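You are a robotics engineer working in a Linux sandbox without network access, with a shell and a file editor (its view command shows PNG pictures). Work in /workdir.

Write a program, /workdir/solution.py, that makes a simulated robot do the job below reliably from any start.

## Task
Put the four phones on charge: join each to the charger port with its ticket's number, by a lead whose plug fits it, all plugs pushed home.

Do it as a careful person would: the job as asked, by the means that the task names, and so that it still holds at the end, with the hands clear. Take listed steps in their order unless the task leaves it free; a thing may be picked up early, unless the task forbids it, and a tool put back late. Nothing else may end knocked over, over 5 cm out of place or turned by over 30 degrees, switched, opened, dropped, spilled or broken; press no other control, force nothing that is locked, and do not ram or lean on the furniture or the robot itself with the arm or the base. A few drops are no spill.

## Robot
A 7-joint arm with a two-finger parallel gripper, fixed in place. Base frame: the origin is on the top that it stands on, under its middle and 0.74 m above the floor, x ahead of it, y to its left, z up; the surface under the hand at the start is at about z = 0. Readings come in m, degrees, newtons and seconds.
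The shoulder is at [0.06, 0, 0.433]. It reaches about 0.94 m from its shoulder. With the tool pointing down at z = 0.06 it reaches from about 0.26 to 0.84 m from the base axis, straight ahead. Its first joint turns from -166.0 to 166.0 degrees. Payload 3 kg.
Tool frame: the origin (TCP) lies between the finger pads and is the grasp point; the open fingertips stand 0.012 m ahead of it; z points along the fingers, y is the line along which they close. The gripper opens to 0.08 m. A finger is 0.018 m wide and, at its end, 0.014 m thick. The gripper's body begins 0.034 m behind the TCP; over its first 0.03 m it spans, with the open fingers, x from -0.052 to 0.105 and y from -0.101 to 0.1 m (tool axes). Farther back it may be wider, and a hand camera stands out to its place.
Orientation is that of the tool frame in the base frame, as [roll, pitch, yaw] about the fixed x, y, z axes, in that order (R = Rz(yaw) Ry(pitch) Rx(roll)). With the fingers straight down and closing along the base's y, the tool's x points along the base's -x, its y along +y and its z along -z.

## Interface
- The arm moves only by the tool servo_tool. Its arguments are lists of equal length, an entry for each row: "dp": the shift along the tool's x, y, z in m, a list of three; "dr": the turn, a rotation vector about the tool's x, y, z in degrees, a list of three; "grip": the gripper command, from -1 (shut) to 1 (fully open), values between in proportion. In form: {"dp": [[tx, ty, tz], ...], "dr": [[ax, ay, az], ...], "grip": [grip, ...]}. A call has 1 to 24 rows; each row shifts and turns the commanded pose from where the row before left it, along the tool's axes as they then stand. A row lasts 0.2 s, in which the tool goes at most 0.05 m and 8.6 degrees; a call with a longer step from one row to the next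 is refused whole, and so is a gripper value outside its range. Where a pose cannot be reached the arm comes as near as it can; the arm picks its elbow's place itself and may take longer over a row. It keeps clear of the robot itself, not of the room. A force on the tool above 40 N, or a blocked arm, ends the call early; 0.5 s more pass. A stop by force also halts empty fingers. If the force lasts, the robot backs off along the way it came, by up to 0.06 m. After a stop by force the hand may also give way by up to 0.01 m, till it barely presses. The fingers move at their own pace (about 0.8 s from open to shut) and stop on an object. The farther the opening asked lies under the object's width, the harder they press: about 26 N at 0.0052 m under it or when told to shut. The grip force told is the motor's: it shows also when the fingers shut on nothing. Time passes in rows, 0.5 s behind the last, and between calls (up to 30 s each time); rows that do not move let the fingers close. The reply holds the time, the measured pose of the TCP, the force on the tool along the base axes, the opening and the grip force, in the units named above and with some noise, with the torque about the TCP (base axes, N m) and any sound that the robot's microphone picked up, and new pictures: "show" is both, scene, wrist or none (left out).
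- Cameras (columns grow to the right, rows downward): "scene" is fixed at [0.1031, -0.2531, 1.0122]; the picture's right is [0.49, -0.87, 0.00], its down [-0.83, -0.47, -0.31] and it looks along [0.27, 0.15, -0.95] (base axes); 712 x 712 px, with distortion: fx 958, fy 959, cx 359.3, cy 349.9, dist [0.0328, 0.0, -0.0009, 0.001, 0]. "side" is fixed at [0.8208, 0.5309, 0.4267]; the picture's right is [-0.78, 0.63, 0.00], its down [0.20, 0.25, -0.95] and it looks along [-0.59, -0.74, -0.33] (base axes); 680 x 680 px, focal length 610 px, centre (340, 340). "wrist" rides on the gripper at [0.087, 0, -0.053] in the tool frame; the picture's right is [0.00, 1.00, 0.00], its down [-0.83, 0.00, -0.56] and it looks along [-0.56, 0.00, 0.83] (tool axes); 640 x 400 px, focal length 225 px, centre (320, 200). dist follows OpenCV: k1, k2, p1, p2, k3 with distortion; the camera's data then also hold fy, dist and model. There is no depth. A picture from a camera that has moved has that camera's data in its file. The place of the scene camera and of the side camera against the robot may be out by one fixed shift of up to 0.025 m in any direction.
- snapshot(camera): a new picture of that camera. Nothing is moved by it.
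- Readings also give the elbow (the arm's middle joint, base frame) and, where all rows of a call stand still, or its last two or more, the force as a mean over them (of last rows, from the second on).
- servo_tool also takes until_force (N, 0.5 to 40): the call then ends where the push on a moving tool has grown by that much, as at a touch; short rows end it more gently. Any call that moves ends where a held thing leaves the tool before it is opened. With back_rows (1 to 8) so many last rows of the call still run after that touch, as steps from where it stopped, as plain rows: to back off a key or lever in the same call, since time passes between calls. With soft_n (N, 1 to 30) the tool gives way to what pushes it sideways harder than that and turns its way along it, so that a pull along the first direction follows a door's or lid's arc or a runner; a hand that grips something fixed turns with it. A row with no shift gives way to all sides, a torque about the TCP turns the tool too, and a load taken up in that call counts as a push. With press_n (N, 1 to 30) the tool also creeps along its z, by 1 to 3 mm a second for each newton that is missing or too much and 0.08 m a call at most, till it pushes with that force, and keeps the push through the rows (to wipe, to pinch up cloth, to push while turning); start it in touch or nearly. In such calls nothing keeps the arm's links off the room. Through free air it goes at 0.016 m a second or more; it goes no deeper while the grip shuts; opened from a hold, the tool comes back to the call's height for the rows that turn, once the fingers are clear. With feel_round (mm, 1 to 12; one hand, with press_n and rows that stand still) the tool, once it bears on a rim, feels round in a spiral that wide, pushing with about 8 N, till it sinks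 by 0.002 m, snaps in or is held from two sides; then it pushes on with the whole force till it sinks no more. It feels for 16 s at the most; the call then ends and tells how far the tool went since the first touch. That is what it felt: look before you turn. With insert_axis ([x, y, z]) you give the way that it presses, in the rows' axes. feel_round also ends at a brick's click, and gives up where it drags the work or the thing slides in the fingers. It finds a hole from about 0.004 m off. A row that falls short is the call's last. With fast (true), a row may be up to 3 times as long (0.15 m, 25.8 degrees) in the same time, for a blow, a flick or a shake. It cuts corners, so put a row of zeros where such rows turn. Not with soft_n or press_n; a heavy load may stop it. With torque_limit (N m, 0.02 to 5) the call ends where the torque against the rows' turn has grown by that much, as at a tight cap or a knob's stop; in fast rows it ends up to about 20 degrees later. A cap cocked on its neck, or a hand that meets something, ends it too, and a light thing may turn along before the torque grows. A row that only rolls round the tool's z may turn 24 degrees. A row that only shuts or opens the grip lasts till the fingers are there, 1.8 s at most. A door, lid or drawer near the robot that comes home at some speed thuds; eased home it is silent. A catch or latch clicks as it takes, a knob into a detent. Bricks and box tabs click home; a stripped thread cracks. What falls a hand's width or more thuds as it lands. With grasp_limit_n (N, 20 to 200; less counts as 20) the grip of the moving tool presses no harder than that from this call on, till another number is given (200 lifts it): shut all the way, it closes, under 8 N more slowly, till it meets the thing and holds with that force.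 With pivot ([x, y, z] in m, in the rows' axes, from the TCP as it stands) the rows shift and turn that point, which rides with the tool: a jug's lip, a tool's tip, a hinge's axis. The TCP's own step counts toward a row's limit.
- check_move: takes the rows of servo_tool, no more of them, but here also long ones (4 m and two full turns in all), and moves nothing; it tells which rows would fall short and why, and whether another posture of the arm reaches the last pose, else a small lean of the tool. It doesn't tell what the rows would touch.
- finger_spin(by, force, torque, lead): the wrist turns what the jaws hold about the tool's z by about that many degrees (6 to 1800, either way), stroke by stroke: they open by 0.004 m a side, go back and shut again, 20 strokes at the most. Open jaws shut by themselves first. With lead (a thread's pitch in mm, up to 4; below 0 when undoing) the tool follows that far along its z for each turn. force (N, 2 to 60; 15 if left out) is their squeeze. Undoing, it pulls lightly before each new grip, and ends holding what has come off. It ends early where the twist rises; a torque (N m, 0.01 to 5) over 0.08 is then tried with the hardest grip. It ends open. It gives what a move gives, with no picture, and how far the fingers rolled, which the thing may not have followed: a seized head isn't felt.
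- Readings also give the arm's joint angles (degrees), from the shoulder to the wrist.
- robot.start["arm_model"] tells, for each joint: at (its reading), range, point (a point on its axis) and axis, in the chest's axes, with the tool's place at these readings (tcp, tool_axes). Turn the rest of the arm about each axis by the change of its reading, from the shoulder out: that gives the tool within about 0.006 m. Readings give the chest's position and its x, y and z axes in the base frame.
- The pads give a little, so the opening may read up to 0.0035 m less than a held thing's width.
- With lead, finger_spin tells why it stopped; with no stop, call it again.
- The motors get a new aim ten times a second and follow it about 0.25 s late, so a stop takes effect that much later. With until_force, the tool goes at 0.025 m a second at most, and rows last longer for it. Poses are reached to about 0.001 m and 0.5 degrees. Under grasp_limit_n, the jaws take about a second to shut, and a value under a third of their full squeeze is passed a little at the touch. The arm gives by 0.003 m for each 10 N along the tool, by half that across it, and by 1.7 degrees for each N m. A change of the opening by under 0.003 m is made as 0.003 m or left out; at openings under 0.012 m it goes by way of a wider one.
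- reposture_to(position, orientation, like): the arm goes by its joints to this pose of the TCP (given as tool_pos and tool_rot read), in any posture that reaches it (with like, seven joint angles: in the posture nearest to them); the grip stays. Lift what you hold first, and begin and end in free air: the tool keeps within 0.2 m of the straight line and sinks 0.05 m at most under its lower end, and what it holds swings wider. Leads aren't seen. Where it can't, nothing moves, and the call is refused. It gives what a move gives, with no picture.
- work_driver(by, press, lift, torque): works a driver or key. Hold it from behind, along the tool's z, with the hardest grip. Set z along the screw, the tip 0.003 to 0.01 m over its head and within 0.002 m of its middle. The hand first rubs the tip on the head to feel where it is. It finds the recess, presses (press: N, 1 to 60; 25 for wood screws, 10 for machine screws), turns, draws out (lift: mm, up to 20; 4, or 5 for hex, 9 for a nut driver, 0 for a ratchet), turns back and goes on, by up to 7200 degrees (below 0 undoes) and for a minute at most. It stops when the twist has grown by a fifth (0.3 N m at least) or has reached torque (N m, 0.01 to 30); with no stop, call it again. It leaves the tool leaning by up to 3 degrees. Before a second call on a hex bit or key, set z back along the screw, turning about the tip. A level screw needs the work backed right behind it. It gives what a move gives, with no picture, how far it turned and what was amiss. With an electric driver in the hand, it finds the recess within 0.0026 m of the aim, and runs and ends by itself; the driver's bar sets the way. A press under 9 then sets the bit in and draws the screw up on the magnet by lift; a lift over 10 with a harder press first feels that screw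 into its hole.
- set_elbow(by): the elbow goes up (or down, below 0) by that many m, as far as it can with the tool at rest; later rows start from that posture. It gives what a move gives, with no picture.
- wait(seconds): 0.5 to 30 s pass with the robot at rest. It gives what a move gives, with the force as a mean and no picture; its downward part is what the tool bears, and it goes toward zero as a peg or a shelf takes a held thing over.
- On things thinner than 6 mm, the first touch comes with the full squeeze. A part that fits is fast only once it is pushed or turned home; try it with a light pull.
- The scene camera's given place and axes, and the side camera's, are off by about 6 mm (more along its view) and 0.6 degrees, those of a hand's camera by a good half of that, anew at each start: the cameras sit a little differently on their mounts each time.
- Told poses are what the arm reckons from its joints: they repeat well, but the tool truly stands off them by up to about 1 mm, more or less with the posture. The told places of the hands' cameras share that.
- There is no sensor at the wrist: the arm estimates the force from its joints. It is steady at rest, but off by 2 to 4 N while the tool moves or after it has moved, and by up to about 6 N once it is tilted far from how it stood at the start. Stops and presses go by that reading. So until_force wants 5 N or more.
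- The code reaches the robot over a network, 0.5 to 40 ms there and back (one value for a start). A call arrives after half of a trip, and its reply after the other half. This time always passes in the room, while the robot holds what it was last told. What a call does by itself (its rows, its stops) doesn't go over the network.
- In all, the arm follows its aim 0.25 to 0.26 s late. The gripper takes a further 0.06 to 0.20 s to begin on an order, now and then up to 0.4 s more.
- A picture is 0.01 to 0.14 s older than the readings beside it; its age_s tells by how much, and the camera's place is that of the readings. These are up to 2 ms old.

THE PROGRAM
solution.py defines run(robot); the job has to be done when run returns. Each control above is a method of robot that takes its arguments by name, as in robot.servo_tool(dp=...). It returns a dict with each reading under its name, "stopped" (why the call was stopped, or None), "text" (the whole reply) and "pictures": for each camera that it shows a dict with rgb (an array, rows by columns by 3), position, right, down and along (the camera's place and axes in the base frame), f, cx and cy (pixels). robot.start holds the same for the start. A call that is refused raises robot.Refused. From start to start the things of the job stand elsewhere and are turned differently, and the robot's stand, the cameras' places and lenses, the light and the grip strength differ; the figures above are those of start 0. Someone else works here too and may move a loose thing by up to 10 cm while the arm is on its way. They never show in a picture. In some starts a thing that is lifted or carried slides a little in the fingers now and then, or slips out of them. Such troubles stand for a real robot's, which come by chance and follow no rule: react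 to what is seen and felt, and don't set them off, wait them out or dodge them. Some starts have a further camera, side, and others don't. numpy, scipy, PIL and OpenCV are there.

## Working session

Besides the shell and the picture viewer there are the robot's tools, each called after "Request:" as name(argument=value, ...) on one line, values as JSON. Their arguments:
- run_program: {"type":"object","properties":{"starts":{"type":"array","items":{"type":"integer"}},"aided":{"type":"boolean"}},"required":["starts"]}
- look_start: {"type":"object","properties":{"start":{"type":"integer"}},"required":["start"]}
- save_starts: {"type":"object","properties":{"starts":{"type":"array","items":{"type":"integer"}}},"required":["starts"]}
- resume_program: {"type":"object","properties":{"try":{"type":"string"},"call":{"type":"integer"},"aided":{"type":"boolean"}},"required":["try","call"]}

Start 0 reads:
time: 0.0
tool_pos: [0.4678, -0.0954, 0.3499]
tool_rot: [180.0, -0.1, -179.9]
wrist_force: [0.0, 0.0, 0.0]
wrist_torque: [0.0, 0.0, 0.0]
gripper_width: 0.0799
finger_force: 0.0
joint angles: [3.5, -16.2, -16.8, 148.6, -6.3, 47.2, -8.4]
elbow: [0.0491, -0.025, 0.759]
chest position: [-0.0001, 0.0001, 0.4331]
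chest axes: [[1.0, 0.0004, 0.0], [-0.0004, 1.0, 0.0], [0.0, 0.0, 1.0]]
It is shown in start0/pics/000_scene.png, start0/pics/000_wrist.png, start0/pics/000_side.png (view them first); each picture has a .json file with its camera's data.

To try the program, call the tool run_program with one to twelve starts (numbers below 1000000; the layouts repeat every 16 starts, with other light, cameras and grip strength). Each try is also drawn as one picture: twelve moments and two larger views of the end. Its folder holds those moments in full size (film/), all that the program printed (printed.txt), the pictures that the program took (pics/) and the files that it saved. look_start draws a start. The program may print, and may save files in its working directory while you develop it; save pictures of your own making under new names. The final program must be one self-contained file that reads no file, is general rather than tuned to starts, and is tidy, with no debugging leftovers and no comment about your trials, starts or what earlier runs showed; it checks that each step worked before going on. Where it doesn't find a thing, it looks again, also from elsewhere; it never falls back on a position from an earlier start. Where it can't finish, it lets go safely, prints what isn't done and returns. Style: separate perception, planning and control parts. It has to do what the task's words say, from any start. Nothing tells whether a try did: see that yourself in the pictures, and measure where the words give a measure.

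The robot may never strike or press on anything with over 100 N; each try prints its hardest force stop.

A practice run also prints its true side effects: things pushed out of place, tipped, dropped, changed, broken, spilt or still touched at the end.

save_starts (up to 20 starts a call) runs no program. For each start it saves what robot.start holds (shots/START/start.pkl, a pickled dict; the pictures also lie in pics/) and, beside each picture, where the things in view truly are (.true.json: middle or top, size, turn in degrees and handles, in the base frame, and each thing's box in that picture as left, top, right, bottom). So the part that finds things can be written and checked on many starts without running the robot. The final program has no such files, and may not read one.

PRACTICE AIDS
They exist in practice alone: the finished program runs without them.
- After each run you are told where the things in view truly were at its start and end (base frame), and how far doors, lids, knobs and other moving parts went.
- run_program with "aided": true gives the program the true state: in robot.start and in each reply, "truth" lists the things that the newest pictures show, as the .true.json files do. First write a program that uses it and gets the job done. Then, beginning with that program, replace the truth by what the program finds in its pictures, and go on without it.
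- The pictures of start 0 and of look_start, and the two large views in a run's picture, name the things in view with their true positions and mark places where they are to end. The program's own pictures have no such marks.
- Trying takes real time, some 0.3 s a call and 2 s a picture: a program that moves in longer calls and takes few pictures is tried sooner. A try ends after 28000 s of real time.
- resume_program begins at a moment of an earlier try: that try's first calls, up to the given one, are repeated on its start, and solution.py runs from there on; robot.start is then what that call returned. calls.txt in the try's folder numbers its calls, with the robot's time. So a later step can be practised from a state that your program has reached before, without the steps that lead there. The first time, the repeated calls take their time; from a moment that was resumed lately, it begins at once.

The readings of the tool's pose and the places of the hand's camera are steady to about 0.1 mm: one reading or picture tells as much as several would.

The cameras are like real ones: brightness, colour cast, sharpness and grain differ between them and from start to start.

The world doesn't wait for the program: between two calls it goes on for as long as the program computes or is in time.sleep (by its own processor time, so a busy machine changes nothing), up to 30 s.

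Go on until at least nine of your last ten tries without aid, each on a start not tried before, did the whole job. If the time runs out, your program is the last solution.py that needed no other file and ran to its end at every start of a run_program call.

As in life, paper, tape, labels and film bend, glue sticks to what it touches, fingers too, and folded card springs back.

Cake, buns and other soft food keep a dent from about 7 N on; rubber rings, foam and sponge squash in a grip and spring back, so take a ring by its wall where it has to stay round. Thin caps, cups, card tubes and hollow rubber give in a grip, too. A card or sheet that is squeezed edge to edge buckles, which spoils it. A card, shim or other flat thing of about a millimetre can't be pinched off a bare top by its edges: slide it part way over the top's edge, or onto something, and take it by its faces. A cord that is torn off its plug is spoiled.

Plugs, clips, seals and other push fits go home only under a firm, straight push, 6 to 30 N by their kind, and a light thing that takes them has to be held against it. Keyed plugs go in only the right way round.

```bash
cd /workdir; ls -laR . | head -50; cat start0/pics/*.json; nproc; free -g; python3 -c "import cv2, scipy, numpy, sys; print(cv2.__version__, scipy.__version__, numpy.__version__, sys.version)"
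```

```text
.:
total 16
drwxr-xr-x  4 agent agent 4096 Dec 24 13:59 .
drwxr-xr-x 22 root  root  4096 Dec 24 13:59 ..
drwxr-xr-x  2 agent agent 4096 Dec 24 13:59 pics
drwxr-xr-x  3 agent agent 4096 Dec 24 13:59 start0

./pics:
total 8
drwxr-xr-x 2 agent agent 4096 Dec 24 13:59 .
drwxr-xr-x 4 agent agent 4096 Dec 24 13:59 ..

./start0:
total 12
drwxr-xr-x 3 agent agent 4096 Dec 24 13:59 .
drwxr-xr-x 4 agent agent 4096 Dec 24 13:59 ..
drwxr-xr-x 2 agent agent 4096 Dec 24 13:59 pics

./start0/pics:
total 1740
drwxr-xr-x 2 agent agent   4096 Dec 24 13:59 .
drwxr-xr-x 3 agent agent   4096 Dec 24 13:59 ..
-rw-r--r-- 1 agent agent    272 Jan  1  1970 000_scene.json
-rw-r--r-- 1 agent agent 788290 Jan  1  1970 000_scene.png
-rw-r--r-- 1 agent agent    196 Jan  1  1970 000_side.json
-rw-r--r-- 1 agent agent 575451 Jan  1  1970 000_side.png
-rw-r--r-- 1 agent agent    196 Jan  1  1970 000_wrist.json
-rw-r--r-- 1 agent agent 390112 Jan  1  1970 000_wrist.png
{"position": [0.1031, -0.2531, 1.0122], "right": [0.4928, -0.8701, 0.0], "down": [-0.8281, -0.469, -0.3071], "along": [0.2672, 0.1513, -0.9517], "f": 958.0, "cx": 359.3, "cy": 349.9, "fy": 959.0, "dist": [0.0328, 0.0, -0.0009, 0.001, 0], "model": "radial", "age_s": 0.087}{"position": [0.8208, 0.5309, 0.4267], "right": [-0.78, 0.6258, 0.0], "down": [0.2041, 0.2544, -0.9453], "along": [-0.5916, -0.7373, -0.3262], "f": 609.8, "cx": 340.0, "cy": 340.0, "age_s": 0.097}{"position": [0.3815, -0.0934, 0.4029], "right": [-0.0005, 1.0, 0.0006], "down": [0.8276, 0.0001, 0.5614], "along": [0.5614, 0.0008, -0.8276], "f": 225.2, "cx": 320.0, "cy": 200.0, "age_s": 0.068}2
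               total        used        free      shared  buff/cache   available
Mem:               3           0           3           0           0           3
Swap:              0           0           0
4.12.0 1.16.1 2.3.5 3.13.15 (main, Aug  5 2026, 12:25:43) [GCC 15.3.0]
```

View /workdir/start0/pics/000_scene.png

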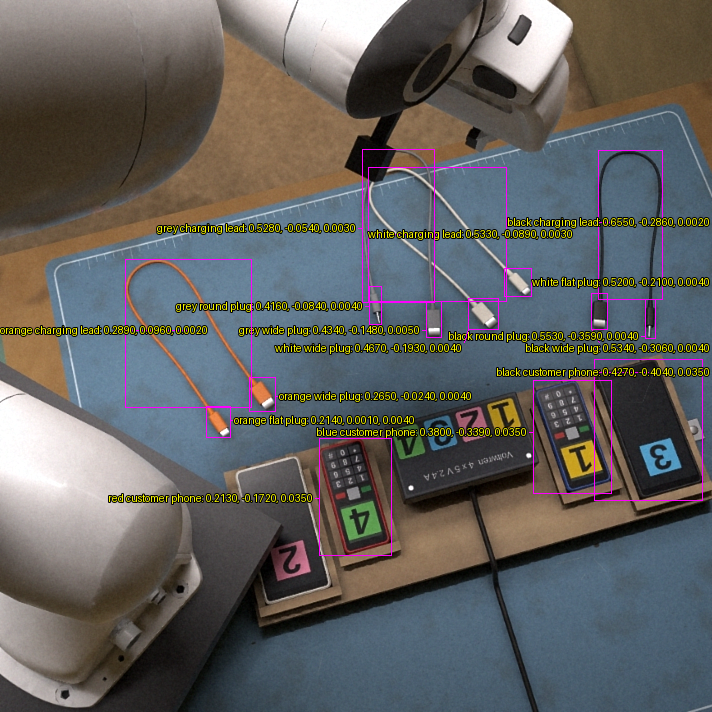

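View /workdir/start0/pics/000_wrist.png

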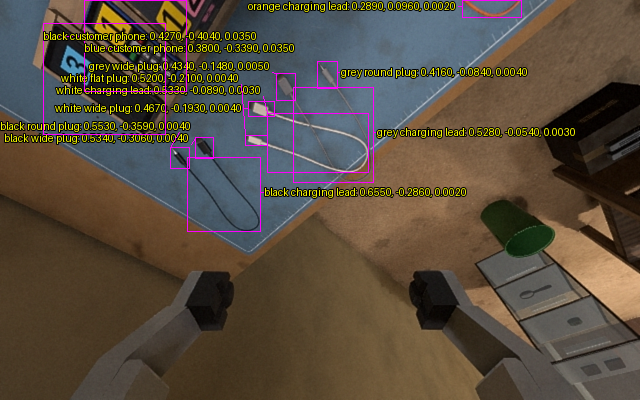

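View /workdir/start0/pics/000_side.png

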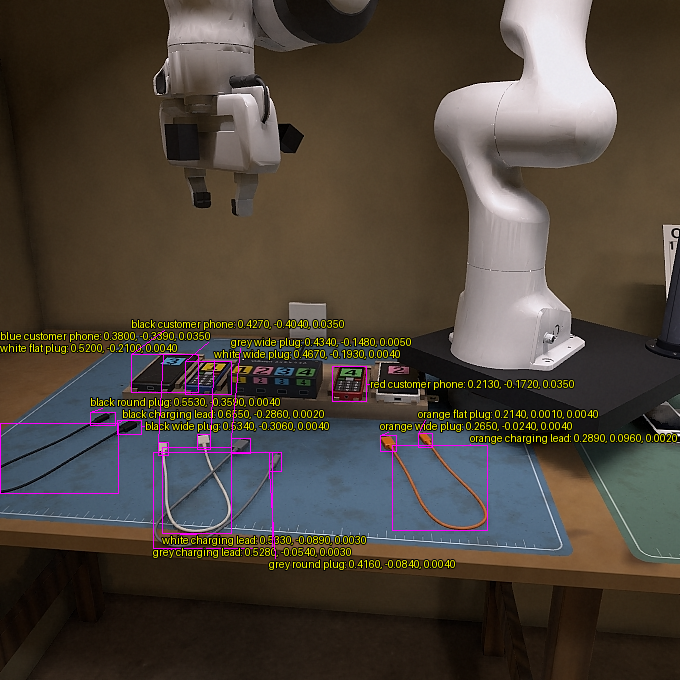

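Request:
save_starts(starts=[0,1,2,3,4,5,6,7,8,9,10,11,12,13,14,15])

```text
shots/0: start.pkl, pics/000_scene.true.json, pics/000_wrist.true.json, pics/000_side.true.json
shots/1: start.pkl, pics/000_scene.true.json, pics/000_wrist.true.json, pics/000_side.true.json
shots/2: start.pkl, pics/000_scene.true.json, pics/000_wrist.true.json, pics/000_side.true.json
shots/3: start.pkl, pics/000_scene.true.json, pics/000_wrist.true.json, pics/000_side.true.json
shots/4: start.pkl, pics/000_scene.true.json, pics/000_wrist.true.json, pics/000_side.true.json
shots/5: start.pkl, pics/000_scene.true.json, pics/000_wrist.true.json, pics/000_side.true.json
shots/6: start.pkl, pics/000_scene.true.json, pics/000_wrist.true.json, pics/000_side.true.json
shots/7: start.pkl, pics/000_scene.true.json, pics/000_wrist.true.json, pics/000_side.true.json
shots/8: start.pkl, pics/000_scene.true.json, pics/000_wrist.true.json, pics/000_side.true.json
shots/9: start.pkl, pics/000_scene.true.json, pics/000_wrist.true.json, pics/000_side.true.json
shots/10: start.pkl, pics/000_scene.true.json, pics/000_wrist.true.json, pics/000_side.true.json
shots/11: start.pkl, pics/000_scene.true.json, pics/000_wrist.true.json, pics/000_side.true.json
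shots/12: start.pkl, pics/000_scene.true.json, pics/000_wrist.true.json, pics/000_side.true.json
shots/13: start.pkl, pics/000_scene.true.json, pics/000_wrist.true.json, pics/000_side.true.json
shots/14: start.pkl, pics/000_scene.true.json, pics/000_wrist.true.json, pics/000_side.true.json
shots/15: start.pkl, pics/000_scene.true.json, pics/000_wrist.true.json, pics/000_side.true.json
```

```bash
cd /workdir; ls shots/0 shots/0/pics; cat shots/0/pics/000_scene.true.json; echo; cat shots/0/pics/000_side.true.json; echo; python3 -c "
import pickle
s=pickle.load(open('shots/0/start.pkl','rb'))
for k,v in s.items():
    if k=='pictures':
        for c,p in v.items(): print(c,{a:(b if a!='rgb' else b.shape) for a,b in p.items()})
    else: print(k,v)
"
```

```text
shots/0:
pics
start.pkl

shots/0/pics:
000_scene.json
000_scene.png
000_scene.true.json
000_side.json
000_side.png
000_side.true.json
000_wrist.json
000_wrist.png
000_wrist.true.json
{"time_s": 0.0, "things": [{"name": "black charging lead", "centre": [0.655, -0.286, 0.002], "corners": [[0.716, -0.235, 0.002], [0.552, -0.299, 0.004], [0.573, -0.35, 0.004], [0.735, -0.279, 0.002]], "top_z": 0.004, "box": [598, 150, 662, 299]}, {"name": "black wide plug", "centre": [0.534, -0.306, 0.004], "size": [0.016, 0.008, 0.041], "yaw": 112.0, "tilt": 90, "foot_top_z": [0.0, 0.008], "box": [591, 293, 607, 329]}, {"name": "black round plug", "centre": [0.553, -0.359, 0.004], "size": [0.01, 0.009, 0.046], "yaw": 112.0, "tilt": 90, "foot_top_z": [0.0, 0.009], "box": [645, 299, 655, 338]}, {"name": "white charging lead", "centre": [0.533, -0.089, 0.003], "corners": [[0.579, -0.025, 0.004], [0.534, -0.009, 0.002], [0.474, -0.175, 0.004], [0.527, -0.193, 0.004]], "top_z": 0.005, "box": [368, 167, 506, 301]}, {"name": "white wide plug",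 "centre": [0.467, -0.193, 0.004], "size": [0.016, 0.008, 0.041], "yaw": 159.0, "tilt": 90, "foot_top_z": [0.0, 0.008], "box": [468, 298, 498, 329]}, {"name": "white flat plug", "centre": [0.52, -0.21, 0.004], "size": [0.012, 0.008, 0.038], "yaw": 159.0, "tilt": 90, "foot_top_z": [0.0, 0.008], "box": [504, 268, 531, 296]}, {"name": "grey charging lead", "centre": [0.528, -0.054, 0.003], "corners": [[0.582, 0.004, 0.002], [0.433, -0.07, 0.004], [0.45, -0.138, 0.005], [0.605, -0.038, 0.002]], "top_z": 0.005, "box": [362, 149, 434, 302]}, {"name": "grey wide plug", "centre": [0.434, -0.148, 0.005], "size": [0.016, 0.008, 0.041], "yaw": 122.0, "tilt": 89, "foot_top_z": [0.0, 0.009], "box": [426, 301, 441, 337]}, {"name": "grey round plug", "centre": [0.416, -0.084, 0.004], "size": [0.01, 0.009, 0.046], "yaw": 130.0, "tilt": 90, "foot_top_z": [0.0, 0.009], "box": [369, 286, 381, 324]}, {"name": "orange charging lead", "centre": [0.289, 0.096, 0.002], "corners": [[0.343, 0.155, 0.002], [0.3, 0.175, 0.002], [0.222, 0.017, 0.004], [0.273, -0.006, 0.004]], "top_z": 0.004, "box": [125, 259, 251, 407]}, {"name": "orange wide plug", "centre": [0.265, -0.024, 0.004], "size": [0.016, 0.008, 0.041], "yaw": 155.0, "tilt": 90, "foot_top_z": [0.0, 0.008], "box": [249, 377, 275, 411]}, {"name": "orange flat plug", "centre": [0.214, 0.001, 0.004], "size": [0.012, 0.008, 0.038], "yaw": 155.0, "tilt": 90, "foot_top_z": [0.0, 0.008], "box": [206, 406, 230, 437]}, {"name": "blue customer phone", "centre": [0.38, -0.339, 0.035], "size": [0.048, 0.112, 0.014], "yaw": 135.0, "tilt": 0, "foot_top_z": [0.028, 0.042], "box": [533, 380, 611, 493]}, {"name": "red customer phone", "centre": [0.213, -0.172, 0.035], "size": [0.048, 0.112, 0.014], "yaw": 135.0, "tilt": 0, "foot_top_z": [0.028, 0.042], "box":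 [319, 438, 391, 555]}, {"name": "black customer phone", "centre": [0.427, -0.404, 0.035], "size": [0.068, 0.138, 0.014], "yaw": 135.0, "tilt": 0, "foot_top_z": [0.028, 0.042], "box": [594, 359, 702, 500]}]}
{"time_s": 0.0, "things": [{"name": "black charging lead", "centre": [0.655, -0.286, 0.002], "corners": [[0.716, -0.235, 0.002], [0.552, -0.299, 0.004], [0.573, -0.35, 0.004], [0.735, -0.279, 0.002]], "top_z": 0.004, "box": [0, 423, 118, 493]}, {"name": "black wide plug", "centre": [0.534, -0.306, 0.004], "size": [0.016, 0.008, 0.041], "yaw": 112.0, "tilt": 90, "foot_top_z": [0.0, 0.008], "box": [117, 420, 141, 434]}, {"name": "black round plug", "centre": [0.553, -0.359, 0.004], "size": [0.01, 0.009, 0.046], "yaw": 112.0, "tilt": 90, "foot_top_z": [0.0, 0.009], "box": [90, 412, 115, 425]}, {"name": "white charging lead", "centre": [0.533, -0.089, 0.003], "corners": [[0.579, -0.025, 0.004], [0.534, -0.009, 0.002], [0.474, -0.175, 0.004], [0.527, -0.193, 0.004]], "top_z": 0.005, "box": [162, 447, 231, 533]}, {"name": "white wide plug", "centre": [0.467, -0.193, 0.004], "size": [0.016, 0.008, 0.041], "yaw": 159.0, "tilt": 90, "foot_top_z": [0.0, 0.008], "box": [197, 434, 210, 449]}, {"name": "white flat plug", "centre": [0.52, -0.21, 0.004], "size": [0.012, 0.008, 0.038], "yaw": 159.0, "tilt": 90, "foot_top_z": [0.0, 0.008], "box": [158, 442, 168, 455]}, {"name": "grey charging lead", "centre": [0.528, -0.054, 0.003], "corners": [[0.582, 0.004, 0.002], [0.433, -0.07, 0.004], [0.45, -0.138, 0.005], [0.605, -0.038, 0.002]], "top_z": 0.005, "box": [153, 452, 272, 548]}, {"name": "grey wide plug", "centre": [0.434, -0.148, 0.005], "size": [0.016, 0.008, 0.041], "yaw": 122.0, "tilt": 89, "foot_top_z": [0.0, 0.009], "box": [231, 438, 250, 453]}, {"name": "grey round plug", "centre":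 [0.416, -0.084, 0.004], "size": [0.01, 0.009, 0.046], "yaw": 130.0, "tilt": 90, "foot_top_z": [0.0, 0.009], "box": [269, 452, 281, 471]}, {"name": "orange charging lead", "centre": [0.289, 0.096, 0.002], "corners": [[0.343, 0.155, 0.002], [0.3, 0.175, 0.002], [0.222, 0.017, 0.004], [0.273, -0.006, 0.004]], "top_z": 0.004, "box": [392, 445, 487, 530]}, {"name": "orange wide plug", "centre": [0.265, -0.024, 0.004], "size": [0.016, 0.008, 0.041], "yaw": 155.0, "tilt": 90, "foot_top_z": [0.0, 0.008], "box": [380, 435, 396, 451]}, {"name": "orange flat plug", "centre": [0.214, 0.001, 0.004], "size": [0.012, 0.008, 0.038], "yaw": 155.0, "tilt": 90, "foot_top_z": [0.0, 0.008], "box": [418, 433, 432, 447]}, {"name": "blue customer phone", "centre": [0.38, -0.339, 0.035], "size": [0.048, 0.112, 0.014], "yaw": 135.0, "tilt": 0, "foot_top_z": [0.028, 0.042], "box": [185, 361, 231, 394]}, {"name": "red customer phone", "centre": [0.213, -0.172, 0.035], "size": [0.048, 0.112, 0.014], "yaw": 135.0, "tilt": 0, "foot_top_z": [0.028, 0.042], "box": [332, 366, 366, 401]}, {"name": "black customer phone", "centre": [0.427, -0.404, 0.035], "size": [0.068, 0.138, 0.014], "yaw": 135.0, "tilt": 0, "foot_top_z": [0.028, 0.042], "box": [131, 354, 198, 392]}]}
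stopped None
text time: 0.0
tool_pos: [0.4678, -0.0954, 0.3499]
tool_rot: [180.0, -0.1, -179.9]
wrist_force: [0.0, 0.0, 0.0]
wrist_torque: [0.0, 0.0, 0.0]
gripper_width: 0.0799
finger_force: 0.0
joint angles: [3.5, -16.2, -16.8, 148.6, -6.3, 47.2, -8.4]
elbow: [0.0491, -0.025, 0.759]
chest position: [-0.0001, 0.0001, 0.4331]
chest axes: [[1.0, 0.0004, 0.0], [-0.0004, 1.0, 0.0], [0.0, 0.0, 1.0]]
time 0.0
tool_pos [0.4678, -0.0954, 0.3499]
tool_rot [180.0, -0.1, -179.9]
wrist_force [0.0, 0.0, 0.0]
wrist_torque [0.0, 0.0, 0.0]
gripper_width 0.0799
finger_force 0.0
joint angles [3.5, -16.2, -16.8, 148.6, -6.3, 47.2, -8.4]
elbow [0.0491, -0.025, 0.759]
chest position [-0.0001, 0.0001, 0.4331]
chest axes [[1.0, 0.0004, 0.0], [-0.0004, 1.0, 0.0], [0.0, 0.0, 1.0]]
scene {'position': array([ 0.1031, -0.2531,  1.0122]), 'right': array([ 0.4928, -0.8701,  0.    ]), 'down': array([-0.8281, -0.469 , -0.3071]), 'along': array([ 0.2672,  0.1513, -0.9517]), 'f': 958.0, 'cx': 359.3, 'cy': 349.9, 'fy': 959.0, 'dist': array([ 0.0328,  0.    , -0.0009,  0.001 ,  0.    ]), 'model': 'radial', 'age_s': 0.087, 'rgb': (712, 712, 3)}
wrist {'position': array([ 0.3815, -0.0934,  0.4029]), 'right': array([-5.e-04,  1.e+00,  6.e-04]), 'down': array([8.276e-01, 1.000e-04, 5.614e-01]), 'along': array([ 5.614e-01,  8.000e-04, -8.276e-01]), 'f': 225.2, 'cx': 320.0, 'cy': 200.0, 'age_s': 0.068, 'rgb': (400, 640, 3)}
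side {'position': array([0.8208, 0.5309, 0.4267]), 'right': array([-0.78  ,  0.6258,  0.    ]), 'down': array([ 0.2041,  0.2544, -0.9453]), 'along': array([-0.5916, -0.7373, -0.3262]), 'f': 609.8, 'cx': 340.0, 'cy': 340.0, 'age_s': 0.097, 'rgb': (680, 680, 3)}
arm_model {'at': [3.46, -16.21, -16.8, 148.63, -6.29, 47.2, -8.44], 'range': [[-164.0, 164.0], [-99.0, 99.0], [-164.0, 164.0], [6.0, 174.0], [-164.0, 164.0], [-33.0, 179.0], [-209.0, 119.0]], 'point': [[0.06, 0.0, 0.0], [0.06, 0.0, 0.0], [-0.028, -0.0053, 0.3035], [0.0491, -0.0245, 0.3255], [0.3813, -0.0827, 0.1242], [0.3813, -0.0827, 0.1242], [0.4681, -0.0955, 0.017]], 'axis': [[0.0, 0.0, 1.0], [-0.0604, 0.9982, 0.0], [-0.2786, -0.0169, 0.9602], [0.2192, 0.9723, 0.0807], [0.7246, -0.1069, -0.6808], [0.1462, 0.9893, 0.0004], [-0.0017, 0.0006, -1.0]], 'slides': [False, False, False, False, False, False, False], 'tcp': [0.4679, -0.0954, -0.083], 'tool_axes': [[-1.0, -0.0005, 0.0017], [-0.0005, 1.0, 0.0006], [-0.0017, 0.0006, -1.0]]}
```

```bash
cd /workdir; python3 -c "
import pickle
for i in range(16):
    s=pickle.load(open(f'shots/{i}/start.pkl','rb'))
    print(i,s['tool_pos'],s['tool_rot'])
    for c,p in s['pictures'].items(): print('   ',c,p['rgb'].shape,p['position'],p['along'],p['f'],p.get('dist'))
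"
```

```text
0 [0.4678, -0.0954, 0.3499] [180.0, -0.1, -179.9]
    scene (712, 712, 3) [ 0.1031 -0.2531  1.0122] [ 0.2672  0.1513 -0.9517] 958.0 [ 0.0328  0.     -0.0009  0.001   0.    ]
    wrist (400, 640, 3) [ 0.3815 -0.0934  0.4029] [ 5.614e-01  8.000e-04 -8.276e-01] 225.2 None
    side (680, 680, 3) [0.8208 0.5309 0.4267] [-0.5916 -0.7373 -0.3262] 609.8 None
1 [0.4226, 0.2892, 0.386] [-180.0, 0.0, 179.9]
    scene (712, 712, 3) [0.8774 0.0872 0.7803] [-0.6089  0.1394 -0.7809] 761.8 [ 0.0328  0.     -0.0009  0.001   0.    ]
    wrist (400, 640, 3) [0.3363 0.2877 0.439 ] [ 5.602e-01 -6.000e-04 -8.284e-01] 225.2 None
    side (680, 680, 3) [-0.0283  0.8619  0.4772] [ 0.4371 -0.8215 -0.3662] 626.9 None
2 [0.4825, 0.0521, 0.2841] [-180.0, 0.1, -179.9]
    scene (712, 712, 3) [ 0.0738 -0.271   0.9932] [ 0.2905  0.0982 -0.9518] 946.3 [ 0.0328  0.     -0.0009  0.001   0.    ]
    wrist (400, 640, 3) [0.3955 0.0529 0.337 ] [ 0.5635  0.0017 -0.826 ] 225.2 None
    side (680, 680, 3) [1.0282 0.3274 0.3206] [-0.7959 -0.5785 -0.1787] 649.1 None
3 [0.3762, 0.3146, 0.3044] [-180.0, 0.0, 179.9]
    scene (712, 712, 3) [ 0.2848 -0.078   1.0253] [ 0.117   0.2983 -0.9473] 935.2 [ 0.0328  0.     -0.0009  0.001   0.    ]
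    wrist (400, 640, 3) [0.2882 0.3142 0.3575] [ 5.618e-01 -7.000e-04 -8.273e-01] 225.2 None
    side (680, 680, 3) [0.1421 0.9457 0.4539] [ 0.1695 -0.9255 -0.3387] 613.4 None
4 [0.513, 0.2159, 0.3507] [-180.0, 0.0, -180.0]
    scene (712, 712, 3) [0.4881 0.4745 0.983 ] [-0.1787 -0.304  -0.9358] 754.5 [ 0.0328  0.     -0.0009  0.001   0.    ]
    wrist (400, 640, 3) [0.4277 0.2152 0.4036] [ 0.5625  0.     -0.8268] 225.2 None
    side (680, 680, 3) [0.0722 0.9178 0.5137] [ 0.3095 -0.8467 -0.4327] 615.9 None
5 [0.4834, 0.2816, 0.3007] [-180.0, -0.1, 180.0]
    scene (712, 712, 3) [ 0.3348 -0.0301  1.0002] [ 0.0625  0.0789 -0.9949] 822.0 [ 0.0328  0.     -0.0009  0.001   0.    ]
    wrist (400, 640, 3) [0.396  0.2827 0.354 ] [ 0.5619  0.     -0.8272] 225.2 None
    side (680, 680, 3) [-0.05    0.7154  0.5171] [ 0.4151 -0.8216 -0.3907] 671.5 None
6 [0.4734, 0.0129, 0.329] [-180.0, 0.0, -179.9]
    scene (712, 712, 3) [0.3126 0.3403 0.9909] [-0.0319 -0.2791 -0.9597] 631.1 [ 0.0328  0.     -0.0009  0.001   0.    ]
    wrist (400, 640, 3) [0.3867 0.0115 0.3822] [ 0.5623 -0.0014 -0.8269] 225.2 None
    side (680, 680, 3) [0.0646 0.9087 0.3982] [ 0.2652 -0.9148 -0.3047] 600.9 None
7 [0.3875, 0.2651, 0.3581] [179.9, 0.0, 179.8]
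    scene (712, 712, 3) [0.2901 0.0248 1.3706] [ 0.1026  0.1326 -0.9858] 960.9 [ 0.0328  0.     -0.0009  0.001   0.    ]
    wrist (400, 640, 3) [0.3024 0.2645 0.4113] [ 5.625e-01 -6.000e-04 -8.268e-01] 225.2 None
    side (680, 680, 3) [0.1933 1.0062 0.3611] [ 0.1762 -0.9455 -0.2739] 615.9 None
8 [0.5082, 0.2342, 0.329] [180.0, 0.0, 180.0]
    scene (712, 712, 3) [ 0.7458 -0.2479  1.3022] [-0.3273  0.114  -0.938 ] 960.9 [ 0.0328  0.     -0.0009  0.001   0.    ]
    wrist (400, 640, 3) [0.4235 0.2341 0.382 ] [ 5.628e-01 -2.000e-04 -8.266e-01] 225.2 None
    side (680, 680, 3) [0.3406 0.7252 0.4944] [-0.0465 -0.9188 -0.3919] 761.8 None
9 [0.3998, -0.2317, 0.3031] [179.9, 0.0, -179.9]
    scene (712, 712, 3) [4.8860e-01 2.0000e-04 1.0567e+00] [-0.0584  0.0864 -0.9946] 960.9 [ 0.0328  0.     -0.0009  0.001   0.    ]
    wrist (400, 640, 3) [ 0.3127 -0.2307  0.3563] [ 5.624e-01  1.000e-04 -8.268e-01] 225.2 None
    side (680, 680, 3) [0.079  0.6998 0.5398] [ 0.2871 -0.8568 -0.4283] 573.2 None
10 [0.5113, 0.2268, 0.3253] [-179.9, -0.1, -179.6]
    scene (712, 712, 3) [ 0.5991 -0.1323  0.9689] [-0.3383  0.0152 -0.9409] 726.3 [ 0.0328  0.     -0.0009  0.001   0.    ]
    wrist (400, 640, 3) [0.4236 0.2252 0.3786] [ 0.5616  0.002  -0.8275] 225.2 None
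    side (680, 680, 3) [1.4359 0.3486 0.3601] [-0.9151 -0.3703 -0.1596] 934.1 None
11 [0.4103, 0.1383, 0.3466] [-179.9, 0.0, -179.9]
    scene (712, 712, 3) [0.3067 0.3753 1.0085] [-0.016  -0.176  -0.9843] 648.4 [ 0.0328  0.     -0.0009  0.001   0.    ]
    wrist (400, 640, 3) [0.3231 0.137  0.3991] [ 0.5615  0.0011 -0.8274] 225.2 None
    side (680, 680, 3) [0.298  0.9498 0.4659] [ 0.0041 -0.9309 -0.3651] 619.8 None
12 [0.3717, -0.3121, 0.362] [-180.0, 0.0, 179.9]
    scene (712, 712, 3) [0.5029 0.0734 0.9913] [-0.293  -0.2592 -0.9203] 627.0 [ 0.0328  0.     -0.0009  0.001   0.    ]
    wrist (400, 640, 3) [ 0.2858 -0.3105  0.4149] [ 0.5626 -0.0014 -0.8267] 225.2 None
    side (680, 680, 3) [0.8283 0.4013 0.5444] [-0.6472 -0.6292 -0.4304] 598.3 None
13 [0.4114, 0.2565, 0.36] [179.9, 0.0, 179.9]
    scene (712, 712, 3) [ 0.4558 -0.0548  0.9978] [-0.0895  0.2917 -0.9523] 657.6 [ 0.0328  0.     -0.0009  0.001   0.    ]
    wrist (400, 640, 3) [0.3243 0.2556 0.4131] [ 5.617e-01 -2.000e-04 -8.273e-01] 225.2 None
    side (680, 680, 3) [-0.3488  0.7049  0.3478] [ 0.796  -0.5612 -0.2265] 802.0 None
14 [0.5118, 0.1271, 0.3687] [-180.0, 0.1, -179.9]
    scene (712, 712, 3) [ 0.535  -0.2333  1.0524] [-0.1929  0.0583 -0.9795] 715.9 [ 0.0328  0.     -0.0009  0.001   0.    ]
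    wrist (400, 640, 3) [0.4237 0.127  0.422 ] [ 0.5634  0.0011 -0.8261] 225.2 None
    side (680, 680, 3) [0.2479 0.6941 0.424 ] [ 0.0927 -0.9576 -0.2728] 802.5 None
15 [0.4953, 0.2219, 0.33] [-180.0, 0.0, 180.0]
    scene (712, 712, 3) [ 0.3362 -0.1487  0.9476] [ 0.0617  0.3656 -0.9287] 852.1 [ 0.0328  0.     -0.0009  0.001   0.    ]
    wrist (400, 640, 3) [0.4092 0.2202 0.383 ] [ 0.5634  0.0011 -0.8262] 225.2 None
    side (680, 680, 3) [-0.3117  0.5785  0.4547] [ 0.7755 -0.5246 -0.3512] 905.4 None
```

```bash
cd /workdir; mkdir -p dbg; python3 -c "
import pickle, numpy as np, cv2
for g in range(4):
    ims=[]
    for i in range(4*g,4*g+4):
        s=pickle.load(open(f'shots/{i}/start.pkl','rb'))
        im=s['pictures']['scene']['rgb'][:,:,::-1].copy()
        cv2.putText(im,str(i),(10,30),0,1,(0,255,255),2)
        ims.append(im)
    cv2.imwrite(f'dbg/scenes{g}.png',np.vstack([np.hstack(ims[:2]),np.hstack(ims[2:])]))
"
```

```text
(no output)
```

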